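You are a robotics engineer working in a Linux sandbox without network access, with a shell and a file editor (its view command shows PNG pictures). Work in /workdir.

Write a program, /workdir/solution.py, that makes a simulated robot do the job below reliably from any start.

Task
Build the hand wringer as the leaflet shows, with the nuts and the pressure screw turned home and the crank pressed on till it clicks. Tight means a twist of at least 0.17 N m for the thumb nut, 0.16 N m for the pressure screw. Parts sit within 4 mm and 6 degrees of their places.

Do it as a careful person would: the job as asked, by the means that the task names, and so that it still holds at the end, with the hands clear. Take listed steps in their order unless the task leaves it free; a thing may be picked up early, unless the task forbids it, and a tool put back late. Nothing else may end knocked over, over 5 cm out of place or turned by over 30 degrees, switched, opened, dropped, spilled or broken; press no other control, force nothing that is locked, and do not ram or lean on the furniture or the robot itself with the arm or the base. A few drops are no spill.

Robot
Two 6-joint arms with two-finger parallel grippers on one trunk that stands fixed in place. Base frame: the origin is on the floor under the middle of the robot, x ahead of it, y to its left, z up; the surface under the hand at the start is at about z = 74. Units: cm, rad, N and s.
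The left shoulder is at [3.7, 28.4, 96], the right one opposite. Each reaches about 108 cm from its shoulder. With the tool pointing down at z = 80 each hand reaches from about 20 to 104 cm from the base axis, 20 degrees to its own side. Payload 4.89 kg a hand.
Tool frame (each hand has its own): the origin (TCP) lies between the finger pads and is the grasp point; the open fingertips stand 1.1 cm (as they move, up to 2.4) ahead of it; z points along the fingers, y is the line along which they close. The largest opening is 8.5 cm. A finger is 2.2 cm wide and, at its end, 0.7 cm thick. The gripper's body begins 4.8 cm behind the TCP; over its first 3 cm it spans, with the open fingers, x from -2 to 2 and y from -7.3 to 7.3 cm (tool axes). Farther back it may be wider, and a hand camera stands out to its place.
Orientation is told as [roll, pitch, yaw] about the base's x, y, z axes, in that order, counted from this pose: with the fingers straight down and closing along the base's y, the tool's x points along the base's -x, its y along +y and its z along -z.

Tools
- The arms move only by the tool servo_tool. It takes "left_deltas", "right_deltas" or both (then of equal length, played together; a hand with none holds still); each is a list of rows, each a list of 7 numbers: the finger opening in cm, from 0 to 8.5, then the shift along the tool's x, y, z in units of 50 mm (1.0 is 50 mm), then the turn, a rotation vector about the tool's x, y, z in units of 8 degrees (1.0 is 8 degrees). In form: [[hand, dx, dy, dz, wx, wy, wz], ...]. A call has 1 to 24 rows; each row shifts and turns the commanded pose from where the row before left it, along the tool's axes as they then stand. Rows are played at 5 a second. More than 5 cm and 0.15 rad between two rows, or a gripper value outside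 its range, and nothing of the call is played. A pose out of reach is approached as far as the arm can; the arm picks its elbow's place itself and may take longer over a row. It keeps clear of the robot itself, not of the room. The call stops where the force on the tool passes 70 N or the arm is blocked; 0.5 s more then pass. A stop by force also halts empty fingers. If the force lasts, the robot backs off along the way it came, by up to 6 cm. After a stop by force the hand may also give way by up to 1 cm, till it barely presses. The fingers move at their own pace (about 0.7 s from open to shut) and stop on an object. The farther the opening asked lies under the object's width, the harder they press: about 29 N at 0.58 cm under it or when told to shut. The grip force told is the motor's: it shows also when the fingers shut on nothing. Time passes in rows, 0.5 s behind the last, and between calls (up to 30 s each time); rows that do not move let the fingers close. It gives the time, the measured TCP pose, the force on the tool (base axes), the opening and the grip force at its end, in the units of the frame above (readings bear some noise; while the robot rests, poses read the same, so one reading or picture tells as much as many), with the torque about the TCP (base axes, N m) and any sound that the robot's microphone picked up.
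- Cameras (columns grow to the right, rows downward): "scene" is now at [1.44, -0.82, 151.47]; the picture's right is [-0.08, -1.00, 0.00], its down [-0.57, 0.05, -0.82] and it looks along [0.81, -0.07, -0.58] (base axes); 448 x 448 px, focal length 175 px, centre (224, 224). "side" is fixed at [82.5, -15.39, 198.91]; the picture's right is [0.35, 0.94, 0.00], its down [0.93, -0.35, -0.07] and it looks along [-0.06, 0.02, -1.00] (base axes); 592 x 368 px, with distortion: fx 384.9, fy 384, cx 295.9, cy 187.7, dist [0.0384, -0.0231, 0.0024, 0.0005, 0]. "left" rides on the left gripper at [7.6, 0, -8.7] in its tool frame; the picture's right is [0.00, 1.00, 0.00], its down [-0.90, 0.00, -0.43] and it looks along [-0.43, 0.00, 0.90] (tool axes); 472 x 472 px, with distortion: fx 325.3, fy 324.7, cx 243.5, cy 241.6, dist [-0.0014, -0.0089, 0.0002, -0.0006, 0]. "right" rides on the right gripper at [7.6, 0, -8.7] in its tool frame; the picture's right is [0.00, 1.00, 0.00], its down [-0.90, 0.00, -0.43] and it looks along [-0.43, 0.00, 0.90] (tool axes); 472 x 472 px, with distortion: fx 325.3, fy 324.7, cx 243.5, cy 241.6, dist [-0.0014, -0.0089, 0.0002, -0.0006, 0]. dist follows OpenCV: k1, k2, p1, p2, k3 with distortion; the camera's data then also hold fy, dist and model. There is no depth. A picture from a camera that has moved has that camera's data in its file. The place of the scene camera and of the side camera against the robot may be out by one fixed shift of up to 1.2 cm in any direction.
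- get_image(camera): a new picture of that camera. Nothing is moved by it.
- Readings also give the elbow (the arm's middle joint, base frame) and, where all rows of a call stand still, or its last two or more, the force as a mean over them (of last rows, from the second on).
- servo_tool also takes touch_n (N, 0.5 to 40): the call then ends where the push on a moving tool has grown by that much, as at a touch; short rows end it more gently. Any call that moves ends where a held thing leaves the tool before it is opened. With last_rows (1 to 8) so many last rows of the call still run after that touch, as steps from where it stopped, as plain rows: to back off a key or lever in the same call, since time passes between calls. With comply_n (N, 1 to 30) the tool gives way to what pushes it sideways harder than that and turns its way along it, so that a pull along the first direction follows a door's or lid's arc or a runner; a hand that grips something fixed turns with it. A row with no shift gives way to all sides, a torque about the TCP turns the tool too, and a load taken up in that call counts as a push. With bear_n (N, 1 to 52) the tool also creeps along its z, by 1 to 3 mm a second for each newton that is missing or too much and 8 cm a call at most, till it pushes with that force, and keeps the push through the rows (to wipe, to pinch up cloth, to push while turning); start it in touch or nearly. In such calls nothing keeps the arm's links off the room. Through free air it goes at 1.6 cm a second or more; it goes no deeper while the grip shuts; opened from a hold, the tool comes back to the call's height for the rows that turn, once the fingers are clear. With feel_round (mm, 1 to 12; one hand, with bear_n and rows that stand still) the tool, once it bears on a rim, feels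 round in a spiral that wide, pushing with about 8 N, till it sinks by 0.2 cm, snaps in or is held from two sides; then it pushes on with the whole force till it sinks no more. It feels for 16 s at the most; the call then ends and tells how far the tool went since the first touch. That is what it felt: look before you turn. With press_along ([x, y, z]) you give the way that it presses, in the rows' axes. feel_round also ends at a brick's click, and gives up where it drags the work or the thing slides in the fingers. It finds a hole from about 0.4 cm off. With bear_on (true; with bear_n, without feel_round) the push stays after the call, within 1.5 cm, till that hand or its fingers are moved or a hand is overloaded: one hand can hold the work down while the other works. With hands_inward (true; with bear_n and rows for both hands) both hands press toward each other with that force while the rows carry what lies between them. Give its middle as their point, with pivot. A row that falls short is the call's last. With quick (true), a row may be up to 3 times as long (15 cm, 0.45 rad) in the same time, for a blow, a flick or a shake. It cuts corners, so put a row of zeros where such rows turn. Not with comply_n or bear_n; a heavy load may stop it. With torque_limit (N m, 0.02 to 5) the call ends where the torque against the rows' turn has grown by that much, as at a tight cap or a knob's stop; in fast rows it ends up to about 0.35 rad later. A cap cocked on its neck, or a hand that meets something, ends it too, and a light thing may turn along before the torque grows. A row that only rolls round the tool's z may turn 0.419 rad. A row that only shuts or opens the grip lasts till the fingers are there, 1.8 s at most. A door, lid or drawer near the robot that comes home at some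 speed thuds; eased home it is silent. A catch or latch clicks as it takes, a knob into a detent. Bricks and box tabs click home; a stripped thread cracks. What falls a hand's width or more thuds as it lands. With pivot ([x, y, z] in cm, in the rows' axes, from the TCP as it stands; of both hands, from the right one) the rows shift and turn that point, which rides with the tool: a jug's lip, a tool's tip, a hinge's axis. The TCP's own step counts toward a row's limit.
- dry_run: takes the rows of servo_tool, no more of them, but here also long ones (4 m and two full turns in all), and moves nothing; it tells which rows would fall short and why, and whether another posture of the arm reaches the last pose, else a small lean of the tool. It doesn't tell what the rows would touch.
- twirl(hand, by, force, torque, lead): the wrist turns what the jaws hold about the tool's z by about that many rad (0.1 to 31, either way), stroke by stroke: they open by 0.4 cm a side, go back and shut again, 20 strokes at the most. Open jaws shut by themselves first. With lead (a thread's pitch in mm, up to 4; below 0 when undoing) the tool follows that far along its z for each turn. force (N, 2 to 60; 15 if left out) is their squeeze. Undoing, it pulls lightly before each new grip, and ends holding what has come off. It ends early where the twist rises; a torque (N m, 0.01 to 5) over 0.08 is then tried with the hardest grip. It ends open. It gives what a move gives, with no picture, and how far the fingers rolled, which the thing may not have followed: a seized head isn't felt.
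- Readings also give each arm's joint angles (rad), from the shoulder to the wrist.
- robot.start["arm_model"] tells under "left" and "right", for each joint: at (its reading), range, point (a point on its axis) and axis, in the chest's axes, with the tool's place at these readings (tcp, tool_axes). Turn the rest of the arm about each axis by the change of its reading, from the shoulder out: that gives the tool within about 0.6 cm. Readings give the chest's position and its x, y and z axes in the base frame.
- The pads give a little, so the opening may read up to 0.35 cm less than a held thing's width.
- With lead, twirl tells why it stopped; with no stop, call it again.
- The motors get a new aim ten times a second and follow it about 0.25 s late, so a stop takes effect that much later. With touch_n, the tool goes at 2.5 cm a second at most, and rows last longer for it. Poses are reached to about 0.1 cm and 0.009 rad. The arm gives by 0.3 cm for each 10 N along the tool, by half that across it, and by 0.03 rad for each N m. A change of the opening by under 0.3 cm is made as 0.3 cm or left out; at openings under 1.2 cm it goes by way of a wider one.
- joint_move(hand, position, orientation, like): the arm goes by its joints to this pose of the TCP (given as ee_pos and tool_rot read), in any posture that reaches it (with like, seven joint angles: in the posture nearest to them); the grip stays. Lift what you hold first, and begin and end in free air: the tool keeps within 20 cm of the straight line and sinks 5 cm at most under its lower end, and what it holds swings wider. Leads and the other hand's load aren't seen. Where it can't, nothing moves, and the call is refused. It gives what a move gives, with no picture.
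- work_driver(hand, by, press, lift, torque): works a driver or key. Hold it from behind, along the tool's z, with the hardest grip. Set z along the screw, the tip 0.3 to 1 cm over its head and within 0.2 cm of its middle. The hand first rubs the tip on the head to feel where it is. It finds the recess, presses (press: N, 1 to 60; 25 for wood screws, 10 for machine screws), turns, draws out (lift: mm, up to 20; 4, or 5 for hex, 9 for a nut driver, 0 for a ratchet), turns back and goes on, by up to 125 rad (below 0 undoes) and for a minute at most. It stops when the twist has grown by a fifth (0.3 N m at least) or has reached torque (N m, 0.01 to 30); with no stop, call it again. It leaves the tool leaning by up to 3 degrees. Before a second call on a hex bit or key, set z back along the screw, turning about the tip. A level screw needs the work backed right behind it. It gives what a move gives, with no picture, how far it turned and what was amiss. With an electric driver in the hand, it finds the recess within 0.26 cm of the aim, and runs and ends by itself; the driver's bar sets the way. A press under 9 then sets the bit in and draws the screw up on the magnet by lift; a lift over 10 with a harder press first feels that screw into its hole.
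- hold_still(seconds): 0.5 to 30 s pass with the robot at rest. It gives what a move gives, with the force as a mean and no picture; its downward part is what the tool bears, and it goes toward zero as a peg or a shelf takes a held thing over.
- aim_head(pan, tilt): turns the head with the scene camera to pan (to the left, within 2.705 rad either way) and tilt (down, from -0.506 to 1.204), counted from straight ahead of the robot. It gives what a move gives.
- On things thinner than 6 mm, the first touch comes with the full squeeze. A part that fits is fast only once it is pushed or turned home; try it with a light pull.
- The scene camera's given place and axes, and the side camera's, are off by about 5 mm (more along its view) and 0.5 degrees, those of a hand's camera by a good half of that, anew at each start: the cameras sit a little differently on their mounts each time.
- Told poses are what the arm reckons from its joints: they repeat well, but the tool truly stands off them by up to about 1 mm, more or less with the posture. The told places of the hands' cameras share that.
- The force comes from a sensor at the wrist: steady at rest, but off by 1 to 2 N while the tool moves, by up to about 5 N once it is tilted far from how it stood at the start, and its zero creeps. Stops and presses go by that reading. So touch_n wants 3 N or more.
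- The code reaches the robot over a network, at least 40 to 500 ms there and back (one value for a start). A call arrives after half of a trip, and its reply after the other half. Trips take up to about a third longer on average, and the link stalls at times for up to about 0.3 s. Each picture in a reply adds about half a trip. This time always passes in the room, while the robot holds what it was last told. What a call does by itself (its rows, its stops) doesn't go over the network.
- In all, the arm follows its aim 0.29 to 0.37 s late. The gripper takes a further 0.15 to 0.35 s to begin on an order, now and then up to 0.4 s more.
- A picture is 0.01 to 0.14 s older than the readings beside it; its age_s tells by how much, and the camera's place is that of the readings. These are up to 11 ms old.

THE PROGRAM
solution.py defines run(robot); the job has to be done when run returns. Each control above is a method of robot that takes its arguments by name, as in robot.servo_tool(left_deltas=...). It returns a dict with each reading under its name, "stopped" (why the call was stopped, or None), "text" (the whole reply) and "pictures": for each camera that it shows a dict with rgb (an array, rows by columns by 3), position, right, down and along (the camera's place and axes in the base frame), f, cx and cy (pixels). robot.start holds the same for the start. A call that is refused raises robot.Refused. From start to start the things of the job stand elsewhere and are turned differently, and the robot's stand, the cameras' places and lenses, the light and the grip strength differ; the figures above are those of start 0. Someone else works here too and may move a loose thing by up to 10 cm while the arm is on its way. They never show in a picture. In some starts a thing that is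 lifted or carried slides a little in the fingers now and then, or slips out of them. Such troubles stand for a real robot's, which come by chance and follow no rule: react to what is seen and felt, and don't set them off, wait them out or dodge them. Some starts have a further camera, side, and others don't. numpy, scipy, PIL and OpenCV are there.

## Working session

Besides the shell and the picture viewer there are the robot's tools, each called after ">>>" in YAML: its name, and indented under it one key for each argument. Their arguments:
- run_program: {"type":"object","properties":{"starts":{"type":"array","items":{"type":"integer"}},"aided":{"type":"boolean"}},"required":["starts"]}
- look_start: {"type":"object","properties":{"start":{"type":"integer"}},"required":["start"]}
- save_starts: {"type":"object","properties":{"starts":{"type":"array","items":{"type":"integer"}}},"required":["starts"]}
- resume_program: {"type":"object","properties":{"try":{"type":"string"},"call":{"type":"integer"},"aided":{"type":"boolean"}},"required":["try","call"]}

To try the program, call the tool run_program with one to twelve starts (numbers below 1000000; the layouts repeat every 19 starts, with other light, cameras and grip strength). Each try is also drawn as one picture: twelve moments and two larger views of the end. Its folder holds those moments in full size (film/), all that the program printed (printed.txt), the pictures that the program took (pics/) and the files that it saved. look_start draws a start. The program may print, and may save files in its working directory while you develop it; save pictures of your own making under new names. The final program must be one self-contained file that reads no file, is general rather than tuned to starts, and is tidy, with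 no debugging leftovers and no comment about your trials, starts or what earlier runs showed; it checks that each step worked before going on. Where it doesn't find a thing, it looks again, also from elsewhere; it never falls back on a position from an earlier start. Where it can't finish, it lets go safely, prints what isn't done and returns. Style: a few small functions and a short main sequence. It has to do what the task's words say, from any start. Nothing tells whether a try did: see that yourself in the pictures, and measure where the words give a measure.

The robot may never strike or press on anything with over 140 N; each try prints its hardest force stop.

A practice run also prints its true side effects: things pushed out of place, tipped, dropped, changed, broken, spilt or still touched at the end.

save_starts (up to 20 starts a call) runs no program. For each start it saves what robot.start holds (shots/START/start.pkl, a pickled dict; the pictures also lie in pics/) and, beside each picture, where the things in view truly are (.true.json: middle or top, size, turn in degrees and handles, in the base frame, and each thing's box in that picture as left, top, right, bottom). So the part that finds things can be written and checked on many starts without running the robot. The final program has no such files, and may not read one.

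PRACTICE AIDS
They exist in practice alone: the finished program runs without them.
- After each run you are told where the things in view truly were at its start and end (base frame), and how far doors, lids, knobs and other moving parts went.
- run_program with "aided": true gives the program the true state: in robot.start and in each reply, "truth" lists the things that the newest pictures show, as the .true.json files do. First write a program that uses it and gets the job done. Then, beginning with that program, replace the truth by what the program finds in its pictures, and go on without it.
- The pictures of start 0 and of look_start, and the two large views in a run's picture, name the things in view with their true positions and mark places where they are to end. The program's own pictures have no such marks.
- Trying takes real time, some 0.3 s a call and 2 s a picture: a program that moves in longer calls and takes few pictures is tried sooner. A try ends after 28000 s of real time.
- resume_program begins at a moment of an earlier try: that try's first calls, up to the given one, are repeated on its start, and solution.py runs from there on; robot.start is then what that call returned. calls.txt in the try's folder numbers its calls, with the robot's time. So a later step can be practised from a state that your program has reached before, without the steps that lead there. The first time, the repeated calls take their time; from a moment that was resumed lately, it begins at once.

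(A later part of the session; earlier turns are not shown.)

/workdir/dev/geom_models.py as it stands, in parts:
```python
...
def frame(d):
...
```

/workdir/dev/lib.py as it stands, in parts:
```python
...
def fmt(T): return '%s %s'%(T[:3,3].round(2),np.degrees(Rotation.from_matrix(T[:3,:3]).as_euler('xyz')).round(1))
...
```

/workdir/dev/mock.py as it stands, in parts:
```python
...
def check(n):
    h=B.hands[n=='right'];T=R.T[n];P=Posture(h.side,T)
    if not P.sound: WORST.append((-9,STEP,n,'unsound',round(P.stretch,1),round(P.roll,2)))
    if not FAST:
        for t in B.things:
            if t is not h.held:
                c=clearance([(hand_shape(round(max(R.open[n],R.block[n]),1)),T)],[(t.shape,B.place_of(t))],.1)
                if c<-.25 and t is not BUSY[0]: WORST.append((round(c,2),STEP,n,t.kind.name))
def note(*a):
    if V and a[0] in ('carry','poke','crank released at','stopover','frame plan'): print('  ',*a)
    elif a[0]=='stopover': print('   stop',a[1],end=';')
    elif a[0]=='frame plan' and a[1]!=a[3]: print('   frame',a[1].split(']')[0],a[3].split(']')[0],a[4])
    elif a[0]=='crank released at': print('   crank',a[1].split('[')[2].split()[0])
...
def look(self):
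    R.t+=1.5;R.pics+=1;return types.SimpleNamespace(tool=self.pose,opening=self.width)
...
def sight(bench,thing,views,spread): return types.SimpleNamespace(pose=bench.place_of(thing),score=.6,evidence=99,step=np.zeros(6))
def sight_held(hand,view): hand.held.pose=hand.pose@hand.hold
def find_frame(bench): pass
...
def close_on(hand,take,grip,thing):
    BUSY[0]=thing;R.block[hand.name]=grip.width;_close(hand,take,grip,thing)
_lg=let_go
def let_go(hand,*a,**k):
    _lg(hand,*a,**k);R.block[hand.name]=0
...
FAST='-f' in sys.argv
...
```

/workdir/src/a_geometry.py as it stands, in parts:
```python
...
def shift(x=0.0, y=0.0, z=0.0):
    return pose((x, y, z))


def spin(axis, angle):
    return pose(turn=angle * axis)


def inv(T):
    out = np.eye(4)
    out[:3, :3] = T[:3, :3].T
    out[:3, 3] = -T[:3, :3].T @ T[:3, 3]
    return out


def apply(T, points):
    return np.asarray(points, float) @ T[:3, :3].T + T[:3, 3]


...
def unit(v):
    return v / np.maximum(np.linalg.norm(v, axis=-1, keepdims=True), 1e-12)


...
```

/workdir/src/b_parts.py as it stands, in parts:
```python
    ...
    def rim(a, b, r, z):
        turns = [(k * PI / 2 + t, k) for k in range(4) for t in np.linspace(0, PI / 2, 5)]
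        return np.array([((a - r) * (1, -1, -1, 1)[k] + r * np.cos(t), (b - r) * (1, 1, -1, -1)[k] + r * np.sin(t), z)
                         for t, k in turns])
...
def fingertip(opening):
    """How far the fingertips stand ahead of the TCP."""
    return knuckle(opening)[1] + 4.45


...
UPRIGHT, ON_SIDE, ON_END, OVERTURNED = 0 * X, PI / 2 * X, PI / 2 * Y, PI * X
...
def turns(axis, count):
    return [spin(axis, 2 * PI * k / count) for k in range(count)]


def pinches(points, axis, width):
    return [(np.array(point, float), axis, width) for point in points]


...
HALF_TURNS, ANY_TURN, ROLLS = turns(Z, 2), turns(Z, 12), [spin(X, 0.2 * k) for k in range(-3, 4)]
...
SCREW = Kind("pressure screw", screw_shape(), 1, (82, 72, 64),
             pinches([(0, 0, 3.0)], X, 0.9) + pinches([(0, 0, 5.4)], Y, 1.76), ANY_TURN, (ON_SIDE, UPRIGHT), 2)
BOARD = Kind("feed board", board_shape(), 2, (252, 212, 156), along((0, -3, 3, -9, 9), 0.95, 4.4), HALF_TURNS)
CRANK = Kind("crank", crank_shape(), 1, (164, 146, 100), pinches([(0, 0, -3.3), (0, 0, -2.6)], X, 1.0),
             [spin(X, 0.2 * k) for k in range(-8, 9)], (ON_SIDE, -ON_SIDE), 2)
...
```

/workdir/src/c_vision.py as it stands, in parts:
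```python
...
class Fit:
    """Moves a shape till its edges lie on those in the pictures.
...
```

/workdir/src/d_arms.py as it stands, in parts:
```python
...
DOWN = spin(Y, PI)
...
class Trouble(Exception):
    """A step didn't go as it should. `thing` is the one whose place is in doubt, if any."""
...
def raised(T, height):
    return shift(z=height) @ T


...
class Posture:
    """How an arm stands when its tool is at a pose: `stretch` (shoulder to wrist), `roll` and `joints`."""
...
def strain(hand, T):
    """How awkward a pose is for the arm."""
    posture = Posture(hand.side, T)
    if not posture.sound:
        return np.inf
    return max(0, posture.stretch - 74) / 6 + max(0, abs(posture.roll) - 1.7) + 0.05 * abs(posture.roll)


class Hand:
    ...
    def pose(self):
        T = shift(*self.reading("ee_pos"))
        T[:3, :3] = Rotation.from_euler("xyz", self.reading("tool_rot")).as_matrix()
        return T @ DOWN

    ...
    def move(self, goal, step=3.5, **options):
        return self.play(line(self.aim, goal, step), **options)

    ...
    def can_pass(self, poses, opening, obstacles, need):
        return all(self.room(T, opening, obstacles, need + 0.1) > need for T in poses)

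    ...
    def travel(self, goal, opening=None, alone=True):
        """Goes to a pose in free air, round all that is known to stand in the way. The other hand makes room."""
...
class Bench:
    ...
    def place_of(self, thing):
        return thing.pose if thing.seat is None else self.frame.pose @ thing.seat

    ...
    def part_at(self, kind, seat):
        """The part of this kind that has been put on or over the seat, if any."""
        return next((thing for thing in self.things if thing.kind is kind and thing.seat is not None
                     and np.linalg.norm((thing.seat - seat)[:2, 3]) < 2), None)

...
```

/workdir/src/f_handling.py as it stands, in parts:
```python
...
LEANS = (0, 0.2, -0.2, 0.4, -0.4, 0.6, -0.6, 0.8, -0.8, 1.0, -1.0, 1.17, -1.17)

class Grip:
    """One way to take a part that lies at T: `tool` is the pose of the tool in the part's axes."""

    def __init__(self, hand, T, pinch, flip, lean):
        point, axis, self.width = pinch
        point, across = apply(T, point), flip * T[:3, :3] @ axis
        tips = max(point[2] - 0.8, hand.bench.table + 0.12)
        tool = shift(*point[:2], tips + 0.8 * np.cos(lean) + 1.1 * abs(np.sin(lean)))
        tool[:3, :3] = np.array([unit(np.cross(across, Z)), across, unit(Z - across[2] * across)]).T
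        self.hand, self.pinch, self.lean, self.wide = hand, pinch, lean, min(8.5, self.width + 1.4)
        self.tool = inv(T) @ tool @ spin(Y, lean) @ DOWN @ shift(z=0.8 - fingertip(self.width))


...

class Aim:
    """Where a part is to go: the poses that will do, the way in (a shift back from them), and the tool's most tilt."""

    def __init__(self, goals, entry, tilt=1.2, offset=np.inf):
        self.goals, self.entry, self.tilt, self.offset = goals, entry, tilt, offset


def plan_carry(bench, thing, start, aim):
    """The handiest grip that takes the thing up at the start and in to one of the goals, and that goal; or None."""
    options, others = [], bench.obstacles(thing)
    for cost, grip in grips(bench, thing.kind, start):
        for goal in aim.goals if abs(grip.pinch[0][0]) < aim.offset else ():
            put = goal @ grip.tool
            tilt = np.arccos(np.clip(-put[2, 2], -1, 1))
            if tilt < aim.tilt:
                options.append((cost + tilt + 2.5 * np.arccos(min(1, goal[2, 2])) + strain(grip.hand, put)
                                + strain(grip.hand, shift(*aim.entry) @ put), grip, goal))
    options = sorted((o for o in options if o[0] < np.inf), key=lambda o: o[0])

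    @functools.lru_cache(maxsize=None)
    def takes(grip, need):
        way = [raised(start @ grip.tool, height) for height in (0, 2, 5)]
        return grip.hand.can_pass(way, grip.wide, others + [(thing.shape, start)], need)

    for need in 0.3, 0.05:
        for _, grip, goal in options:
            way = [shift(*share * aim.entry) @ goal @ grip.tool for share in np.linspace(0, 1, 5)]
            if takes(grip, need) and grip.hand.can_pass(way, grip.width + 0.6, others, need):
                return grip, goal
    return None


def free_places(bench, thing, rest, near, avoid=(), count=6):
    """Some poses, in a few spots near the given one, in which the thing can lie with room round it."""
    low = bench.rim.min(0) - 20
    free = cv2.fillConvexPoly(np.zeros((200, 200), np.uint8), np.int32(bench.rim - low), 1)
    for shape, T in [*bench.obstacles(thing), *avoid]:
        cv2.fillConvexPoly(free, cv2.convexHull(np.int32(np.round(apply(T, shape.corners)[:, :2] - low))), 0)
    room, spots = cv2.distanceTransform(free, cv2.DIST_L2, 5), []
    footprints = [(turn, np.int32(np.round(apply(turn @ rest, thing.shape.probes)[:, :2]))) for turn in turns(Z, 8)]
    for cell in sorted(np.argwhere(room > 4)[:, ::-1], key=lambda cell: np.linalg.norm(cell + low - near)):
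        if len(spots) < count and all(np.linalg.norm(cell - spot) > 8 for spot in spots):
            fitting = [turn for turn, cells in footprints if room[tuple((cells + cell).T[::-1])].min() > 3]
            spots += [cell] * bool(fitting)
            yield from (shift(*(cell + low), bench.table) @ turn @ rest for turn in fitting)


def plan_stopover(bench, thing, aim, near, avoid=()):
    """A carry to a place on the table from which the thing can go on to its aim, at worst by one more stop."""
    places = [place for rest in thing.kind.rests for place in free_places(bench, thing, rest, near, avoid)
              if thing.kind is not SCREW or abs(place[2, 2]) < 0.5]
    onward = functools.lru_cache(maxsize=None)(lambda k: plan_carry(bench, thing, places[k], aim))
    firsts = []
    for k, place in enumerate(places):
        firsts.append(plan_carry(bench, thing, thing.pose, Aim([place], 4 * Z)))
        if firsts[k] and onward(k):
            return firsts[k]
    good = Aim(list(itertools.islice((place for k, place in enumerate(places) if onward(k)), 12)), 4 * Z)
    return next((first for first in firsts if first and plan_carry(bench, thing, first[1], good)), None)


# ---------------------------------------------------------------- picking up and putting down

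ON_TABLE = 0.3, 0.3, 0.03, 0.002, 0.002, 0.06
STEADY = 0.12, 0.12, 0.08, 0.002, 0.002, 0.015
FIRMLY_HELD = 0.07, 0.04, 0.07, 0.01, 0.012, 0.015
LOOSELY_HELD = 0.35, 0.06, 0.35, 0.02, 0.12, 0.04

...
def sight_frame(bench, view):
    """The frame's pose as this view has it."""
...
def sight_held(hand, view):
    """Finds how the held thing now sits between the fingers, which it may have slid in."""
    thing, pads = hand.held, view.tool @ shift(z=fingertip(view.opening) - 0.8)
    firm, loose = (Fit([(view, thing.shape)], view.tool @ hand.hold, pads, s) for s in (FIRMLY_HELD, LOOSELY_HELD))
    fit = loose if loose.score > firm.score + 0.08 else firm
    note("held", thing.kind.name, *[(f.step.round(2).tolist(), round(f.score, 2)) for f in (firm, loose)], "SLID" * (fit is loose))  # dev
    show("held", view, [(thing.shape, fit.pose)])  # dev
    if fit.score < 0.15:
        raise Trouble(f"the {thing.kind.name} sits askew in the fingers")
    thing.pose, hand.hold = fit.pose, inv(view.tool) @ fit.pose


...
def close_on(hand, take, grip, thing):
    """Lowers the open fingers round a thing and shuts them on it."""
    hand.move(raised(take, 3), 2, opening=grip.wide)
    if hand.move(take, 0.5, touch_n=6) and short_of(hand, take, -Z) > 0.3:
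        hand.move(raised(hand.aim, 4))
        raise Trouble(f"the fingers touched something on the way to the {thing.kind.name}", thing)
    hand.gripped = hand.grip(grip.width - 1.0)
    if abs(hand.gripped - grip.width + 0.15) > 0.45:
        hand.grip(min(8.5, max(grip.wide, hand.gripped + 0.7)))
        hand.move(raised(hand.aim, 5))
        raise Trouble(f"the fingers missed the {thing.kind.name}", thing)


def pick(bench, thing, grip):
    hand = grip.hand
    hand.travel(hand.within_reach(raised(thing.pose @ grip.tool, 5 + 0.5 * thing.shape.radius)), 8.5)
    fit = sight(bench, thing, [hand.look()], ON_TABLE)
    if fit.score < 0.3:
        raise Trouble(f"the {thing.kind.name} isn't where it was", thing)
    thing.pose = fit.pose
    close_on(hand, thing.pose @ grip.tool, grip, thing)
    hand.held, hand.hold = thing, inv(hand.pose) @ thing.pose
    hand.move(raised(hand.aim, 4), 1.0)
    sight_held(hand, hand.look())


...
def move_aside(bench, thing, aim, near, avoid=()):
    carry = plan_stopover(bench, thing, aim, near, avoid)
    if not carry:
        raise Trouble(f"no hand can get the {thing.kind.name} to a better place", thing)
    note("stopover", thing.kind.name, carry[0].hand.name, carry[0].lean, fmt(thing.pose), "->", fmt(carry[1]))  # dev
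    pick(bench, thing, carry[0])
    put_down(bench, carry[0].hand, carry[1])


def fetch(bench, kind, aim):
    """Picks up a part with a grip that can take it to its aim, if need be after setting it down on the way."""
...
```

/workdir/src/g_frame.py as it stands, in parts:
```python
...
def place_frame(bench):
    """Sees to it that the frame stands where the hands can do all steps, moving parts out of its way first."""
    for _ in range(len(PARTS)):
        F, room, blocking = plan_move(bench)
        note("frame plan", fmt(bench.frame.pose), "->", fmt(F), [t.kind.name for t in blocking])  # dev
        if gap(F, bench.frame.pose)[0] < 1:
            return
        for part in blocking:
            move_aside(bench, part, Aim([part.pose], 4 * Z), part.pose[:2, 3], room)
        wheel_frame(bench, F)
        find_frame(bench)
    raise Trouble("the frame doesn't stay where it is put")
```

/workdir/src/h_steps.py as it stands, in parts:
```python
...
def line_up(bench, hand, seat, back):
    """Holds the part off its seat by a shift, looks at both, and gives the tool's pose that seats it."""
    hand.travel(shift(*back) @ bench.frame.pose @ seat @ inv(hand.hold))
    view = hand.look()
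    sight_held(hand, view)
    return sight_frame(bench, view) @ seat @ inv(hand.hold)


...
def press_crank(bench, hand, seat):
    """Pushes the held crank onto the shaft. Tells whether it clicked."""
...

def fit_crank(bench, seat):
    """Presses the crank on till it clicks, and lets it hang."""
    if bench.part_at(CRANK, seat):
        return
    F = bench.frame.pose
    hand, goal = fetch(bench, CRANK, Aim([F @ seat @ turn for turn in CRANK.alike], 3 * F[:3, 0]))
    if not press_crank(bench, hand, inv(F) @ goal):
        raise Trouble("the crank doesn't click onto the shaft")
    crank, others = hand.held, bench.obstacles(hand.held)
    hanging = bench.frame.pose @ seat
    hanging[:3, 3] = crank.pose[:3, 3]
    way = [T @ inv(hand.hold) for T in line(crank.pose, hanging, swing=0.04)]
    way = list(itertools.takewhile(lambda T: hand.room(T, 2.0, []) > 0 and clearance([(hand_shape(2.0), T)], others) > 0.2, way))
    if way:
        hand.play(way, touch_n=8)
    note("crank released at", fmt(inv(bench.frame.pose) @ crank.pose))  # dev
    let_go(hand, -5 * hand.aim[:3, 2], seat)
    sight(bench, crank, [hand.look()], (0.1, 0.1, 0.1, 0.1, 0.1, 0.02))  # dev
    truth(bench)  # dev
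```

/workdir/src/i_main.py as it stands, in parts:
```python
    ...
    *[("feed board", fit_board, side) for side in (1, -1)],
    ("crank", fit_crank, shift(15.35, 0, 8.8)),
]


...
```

```bash
cd /workdir; python3 - <<'E'
p='src/f_handling.py';s=open(p).read()
a=s.index('class Grip:');b=s.index('class Aim:')
s=s[:a]+'''def span(width, skew):
    """The opening at which the pads meet a thing of this width that lies askew between them."""
    return (width + 2.0 * np.abs(np.sin(skew))) / np.cos(skew)


class Grip:
    """One way to take a part that lies at T: `tool` is the pose of the tool in the part's axes."""

    def __init__(self, hand, T, pinch, flip, lean, skew=0.0):
        point, axis, self.width = pinch
        point, across = apply(T, point), apply(spin(Z, skew), flip * T[:3, :3] @ axis)
        tips = max(point[2] - 0.8, hand.bench.table + 0.12)
        tool = shift(*point[:2], tips + 0.8 * np.cos(lean) + 1.1 * abs(np.sin(lean)))
        tool[:3, :3] = np.array([unit(np.cross(across, Z)), across, unit(Z - across[2] * across)]).T
        self.hand, self.pinch, self.lean, self.skew = hand, pinch, lean, skew
        self.tool = inv(T) @ tool @ spin(Y, lean) @ DOWN @ shift(z=0.8 - fingertip(self.width))
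        self.wide = min(8.5, span(self.width, skew) + 1.4)


def grips(bench, kind, T, skew):
    """The grips with which an arm can reach a part at this pose, each with its awkwardness."""
    for hand, pinch, flip, lean in itertools.product(bench.hands, kind.pinches, (1, -1), LEANS):
        if abs(T[2, :3] @ pinch[1]) < 0.3:
            grip, best = Grip(hand, T, pinch, flip, lean, skew), kind.pinches[0]
            cost = abs(lean) + 0.1 * np.linalg.norm(pinch[0] - best[0]) + 1.5 * (pinch[2] != best[2])
            cost += strain(hand, T @ grip.tool) + strain(hand, raised(T @ grip.tool, 5))
            if cost < np.inf:
                yield cost, grip


'''+s[b:]
s=s.replace("def plan_carry(bench, thing, start, aim):","def plan_carry(bench, thing, start, aim, skew=0.0):").replace("grips(bench, thing.kind, start):","grips(bench, thing.kind, start, skew):")
a=s.index('def free_places');b=s.index('# ---------------------------------------------------------------- picking')
s=s[:a]+'''def free_places(bench, thing, rest, near, avoid=(), count=6):
    """Some poses, in a few handy spots near the given one, in which the thing can lie with room round it."""
    low = bench.rim.min(0) - 20
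    free = cv2.fillConvexPoly(np.zeros((200, 200), np.uint8), np.int32(bench.rim - low), 1)
    for shape, T in [*bench.obstacles(thing), *avoid]:
        outline = cv2.convexHull(np.int32(np.round(apply(T, shape.corners)[:, :2] - low)))
        cv2.polylines(cv2.fillConvexPoly(free, outline, 0), [outline], True, 0, 8 if shape.high[2] > 15 else 1)
    room, spots = cv2.distanceTransform(free, cv2.DIST_L2, 5), []
    footprints = [(turn, np.int32(np.round(apply(turn @ rest, thing.shape.probes)[:, :2]))) for turn in turns(Z, 8)]
    for cell in sorted(np.argwhere(room > 4)[:, ::-1], key=lambda cell: np.linalg.norm(cell + low - near)):
        spot = shift(*(cell + low), bench.table)
        if len(spots) < count and all(np.linalg.norm(cell - other) > 8 for other in spots) \\
                and min(Posture(hand.side, spot @ DOWN).stretch for hand in bench.hands) < 76:
            fitting = [turn for turn, cells in footprints if room[tuple((cells + cell).T[::-1])].min() > 3]
            spots += [cell] * bool(fitting)
            yield from (spot @ turn @ rest for turn in fitting)


def plan_stopover(bench, thing, aim, near, avoid=()):
    """A carry to a free place from which the thing can go on to its aim, if any; failing that, to any free place."""
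    places = [place for rest in thing.kind.rests for place in free_places(bench, thing, rest, near, avoid)
              if thing.kind is not SCREW or abs(place[2, 2]) < 0.5]
    fallback = None
    for skew in 0, 0.2, -0.2, 0.4, -0.4, 0.6, -0.6:
        for place in places:
            carry = plan_carry(bench, thing, thing.pose, Aim([place], 4 * Z), skew)
            if carry and (aim is None or plan_carry(bench, thing, place, aim)):
                return carry
            fallback = fallback or carry
        if fallback:
            break
    return fallback


'''+s[b:]
s=s.replace('''    if abs(hand.gripped - grip.width + 0.15) > 0.45:
''','''    if not grip.width - 0.6 < hand.gripped < span(grip.width, grip.skew) + 0.3:
''')
s=s.replace('''    hand.held, hand.hold = thing, inv(hand.pose) @ thing.pose
''','''    skews, point = np.linspace(0, grip.skew, 9), apply(thing.pose, grip.pinch[0])
    turned = grip.skew - skews[np.argmin(np.abs(span(grip.width, skews) - 0.15 - hand.gripped))]
    hand.held, hand.hold = thing, inv(hand.pose) @ pose(point, turned * Z) @ shift(*-point) @ thing.pose
''')
s=s.replace('''    hand.move(raised(hand.aim, 4), 1.0)
    sight_held(hand, hand.look())
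''','''    hand.move(raised(hand.aim, 4), 1.0)
''')
s=s.replace('''    if fit.score < 0.15:
        raise Trouble(f"the {thing.kind.name} sits askew in the fingers")
    thing.pose, hand.hold = fit.pose, inv(view.tool) @ fit.pose
''','''    if fit.score > 0.15:
        thing.pose, hand.hold = fit.pose, inv(view.tool) @ fit.pose
    return fit.score > 0.15
''')
s=s.replace('''"""Finds how the held thing now sits between the fingers, which it may have slid in."""''','''"""Finds how the held thing now sits between the fingers, which it may have slid in. Tells whether it could."""''')
open(p,'w').write(s)

p='src/h_steps.py';s=open(p).read()
s=s.replace('''    sight_held(hand, view)
    return sight_frame''','''    if not sight_held(hand, view):
        raise Trouble(f"the {hand.held.kind.name} sits askew in the fingers")
    return sight_frame''')
a=s.index('def fit_crank');
s=s[:a]+'''def fit_crank(bench, seat):
    if not bench.part_at(CRANK, seat):
        F = bench.frame.pose
        hand, goal = fetch(bench, CRANK, Aim([F @ seat @ turn for turn in CRANK.alike], 3 * F[:3, 0]))
        if not press_crank(bench, hand, inv(F) @ goal):
            raise Trouble("the crank doesn't click onto the shaft")
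        note("crank released at", fmt(inv(bench.frame.pose) @ hand.held.pose))  # dev
        let_go(hand, -5 * hand.aim[:3, 2], seat)


def hang_crank(bench):
    """Takes the crank's handle between the fingers for a moment, so that it comes to hang straight down."""
    crank = next(thing for thing in bench.things if thing.kind is CRANK)
    T, obstacles = bench.place_of(crank), bench.obstacles()
    options = [Grip(hand, T, CRANK_HANDLE, flip, lean) for hand in bench.hands for flip in (1, -1) for lean in LEANS]
    options = [grip for grip in options if grip.hand.can_pass([raised(T @ grip.tool, h) for h in (0, 4, 8)], 7, obstacles, 0.3)]
    if not options:
        raise Trouble("no hand can get at the crank's handle")
    grip = min(options, key=lambda grip: abs(grip.lean) + strain(grip.hand, T @ grip.tool))
    hand, grip.wide = grip.hand, 7.0
    hand.travel(raised(T @ grip.tool, 8), 8.5)
    view = hand.look()
    Fit2 = Fit([(view, crank.shape)], T, T, (0.1, 0.1, 0.1, 0.15, 0.02, 0.02), bench.obstacles(crank)); note("crank hangs", Fit2.step.round(2), Fit2.score)  # dev
    close_on(hand, sight_frame(bench, view) @ crank.seat @ grip.tool, grip, crank)
    hand.grip(4.0)
    hand.move(raised(hand.aim, 8), 1.5)
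    Fit2 = Fit([(hand.look(), crank.shape)], T, T, (0.1, 0.1, 0.1, 0.15, 0.02, 0.02), bench.obstacles(crank)); note("crank hangs", Fit2.step.round(2), Fit2.score)  # dev
'''
open(p,'w').write(s)
p='src/i_main.py';s=open(p).read()
s=s.replace('''    ("crank", fit_crank, shift(15.35, 0, 8.8)),
''','''    ("crank", fit_crank, shift(15.35, 0, 8.8)),
    ("hanging the crank straight", hang_crank),
''')
open(p,'w').write(s)
p='src/b_parts.py';s=open(p).read()
s=s.replace('''             pinches([(0, 0, 3.0)], X, 0.9) + pinches([(0, 0, 5.4)], Y, 1.76), ANY_TURN, (ON_SIDE, UPRIGHT), 2)''','''             pinches([(0, 0, 3.0)], X, 0.9) + pinches([(0, 0, 5.4)], Y, 1.76) + pinches([(0, 0, 2.0)], X, 0.9)
             + pinches([(-1.9, 0, 5.21), (1.9, 0, 5.21)], Z, 1.48), ANY_TURN, (ON_SIDE, UPRIGHT), 2)''')
s=s.replace("BRASS = ","CRANK_HANDLE = np.array([3.6, 0, -6]), Y, 2.18\nBRASS = ")
open(p,'w').write(s)
p='src/g_frame.py';s=open(p).read()
s=s.replace("Aim([part.pose], 4 * Z)","None")
open(p,'w').write(s)
p='dev/mock.py';s=open(p).read()
s=s.replace("def sight_held(hand,view): hand.held.pose=hand.pose@hand.hold","def sight_held(hand,view): hand.held.pose=hand.pose@hand.hold;return True\nFit=lambda *a,**k:types.SimpleNamespace(step=np.zeros(6),score=1)")
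s=s.replace("R.block[hand.name]=grip.width;","R.block[hand.name]=span(grip.width,grip.skew)-.15;")
s=s.replace("    if not FAST:","    if not FAST and 'within' not in STEP:")
s=s.replace("print('   stop',a[1],end=';')","print('   stop',a[1],a[3],end=';')")
open(p,'w').write(s)
p='src/f_handling.py';s=open(p).read()
s=s.replace("carry[0].hand.name, carry[0].lean, fmt(thing.pose)","carry[0].hand.name, (carry[0].lean, carry[0].skew), fmt(thing.pose)")
open(p,'w').write(s)
E
rm -f dev/tmp/fail_*; dev/par.sh "dev/mock.py" 0 10 14 15 17 2 4 11 12 | cut -c1-250
```

```text
layout 0
   stop leaf spring (-0.4, 0);   frame [ 87.98 -12.01  74.09 [ 71.98 -12.01  74.09 ['thumb nut', 'thumb nut', 'pressure screw']
   stop thumb nut (0, 0);   stop thumb nut (0, 0);   stop pressure screw (-0.4, 0);   crank -80.2
   sim 1779 calls 416 pics 78 cpu 15
layout 10
   frame [88.63 -5.77 73.93 [ 72.63 -13.77  73.93 ['thumb nut', 'thumb nut', 'thumb nut', 'thumb nut']
   stop thumb nut (0, 0);   stop thumb nut (0, 0);   stop thumb nut (0, 0);   stop thumb nut (0, 0);   stop pressure screw (-0.2, 0);   crank -80.2
   sim 1808 calls 424 pics 80 cpu 16
layout 14
   stop bronze bearing (-0.4, 0);   frame [87.08 -6.88 73.98 [ 71.08 -12.88  73.98 ['thumb nut', 'thumb nut', 'crank', 'thumb nut']
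   stop thumb nut (0, 0);   stop thumb nut (0, 0);   stop crank (-0.2, 0);   stop thumb nut (0, 0);   stop pressure screw (-0.8, -0.2);   crank -80.2
   sim 1819 calls 429 pics 82 cpu 16
layout 15
   frame [ 84.46 -14.7   74.03 [ 72.46 -12.7   74.03 ['thumb nut', 'thumb nut', 'thumb nut', 'thumb nut']
   stop thumb nut (0, 0);   stop thumb nut (0, 0);   stop thumb nut (0, 0);   stop thumb nut (0, 0);   stop pressure screw (0, 0);   stop feed board (0.6, 0.4);   crank -80.2
   sim 1775 calls 421 pics 82 cpu 19
layout 17
   frame [81.38 -4.1  73.99 [ 71.38 -10.1   73.99 ['thumb nut', 'crank']
   stop thumb nut (0, 0);   stop crank (-0.2, 0);   stop pressure screw (-0.2, 0);   crank -80.2
   sim 1742 calls 397 pics 76 cpu 16
layout 2
   stop pressure screw (0, 0);   crank -80.2
   sim 1590 calls 349 pics 70 cpu 13
layout 4
   stop leaf spring (0, 0);   frame [ 82.75 -18.12  73.95 [ 74.75 -18.12  73.95 ['thumb nut']
   stop thumb nut (0, 0);   stop thumb nut (0, 0);   stop pressure screw (-0.2, 0);   crank -80.2
   sim 1713 calls 399 pics 78 cpu 15
layout 11
   stop bronze bearing (0.2, 0);   stop pressure screw (1.0, 0);   crank -80.2
   sim 1696 calls 378 pics 72 cpu 15
layout 12
   stop leaf spring (0, 0);   frame [ 83.5  -17.97  73.93 [ 75.5  -23.97  73.93 ['thumb nut', 'crank']
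   stop thumb nut (0, 0);   stop crank (0.6, 0);   stop pressure screw (-0.2, 0);   crank -80.2
   sim 1714 calls 400 pics 78 cpu 14
```

```bash
cd /workdir; ls; wc -l src/*.py
```

```text
dev
pics
runs
shots
solution.py
src
start0
  175 src/a_geometry.py
  193 src/b_parts.py
  173 src/c_vision.py
  270 src/d_arms.py
  259 src/e_search.py
  280 src/f_handling.py
   98 src/g_frame.py
  255 src/h_steps.py
   56 src/i_main.py
 1759 total
```

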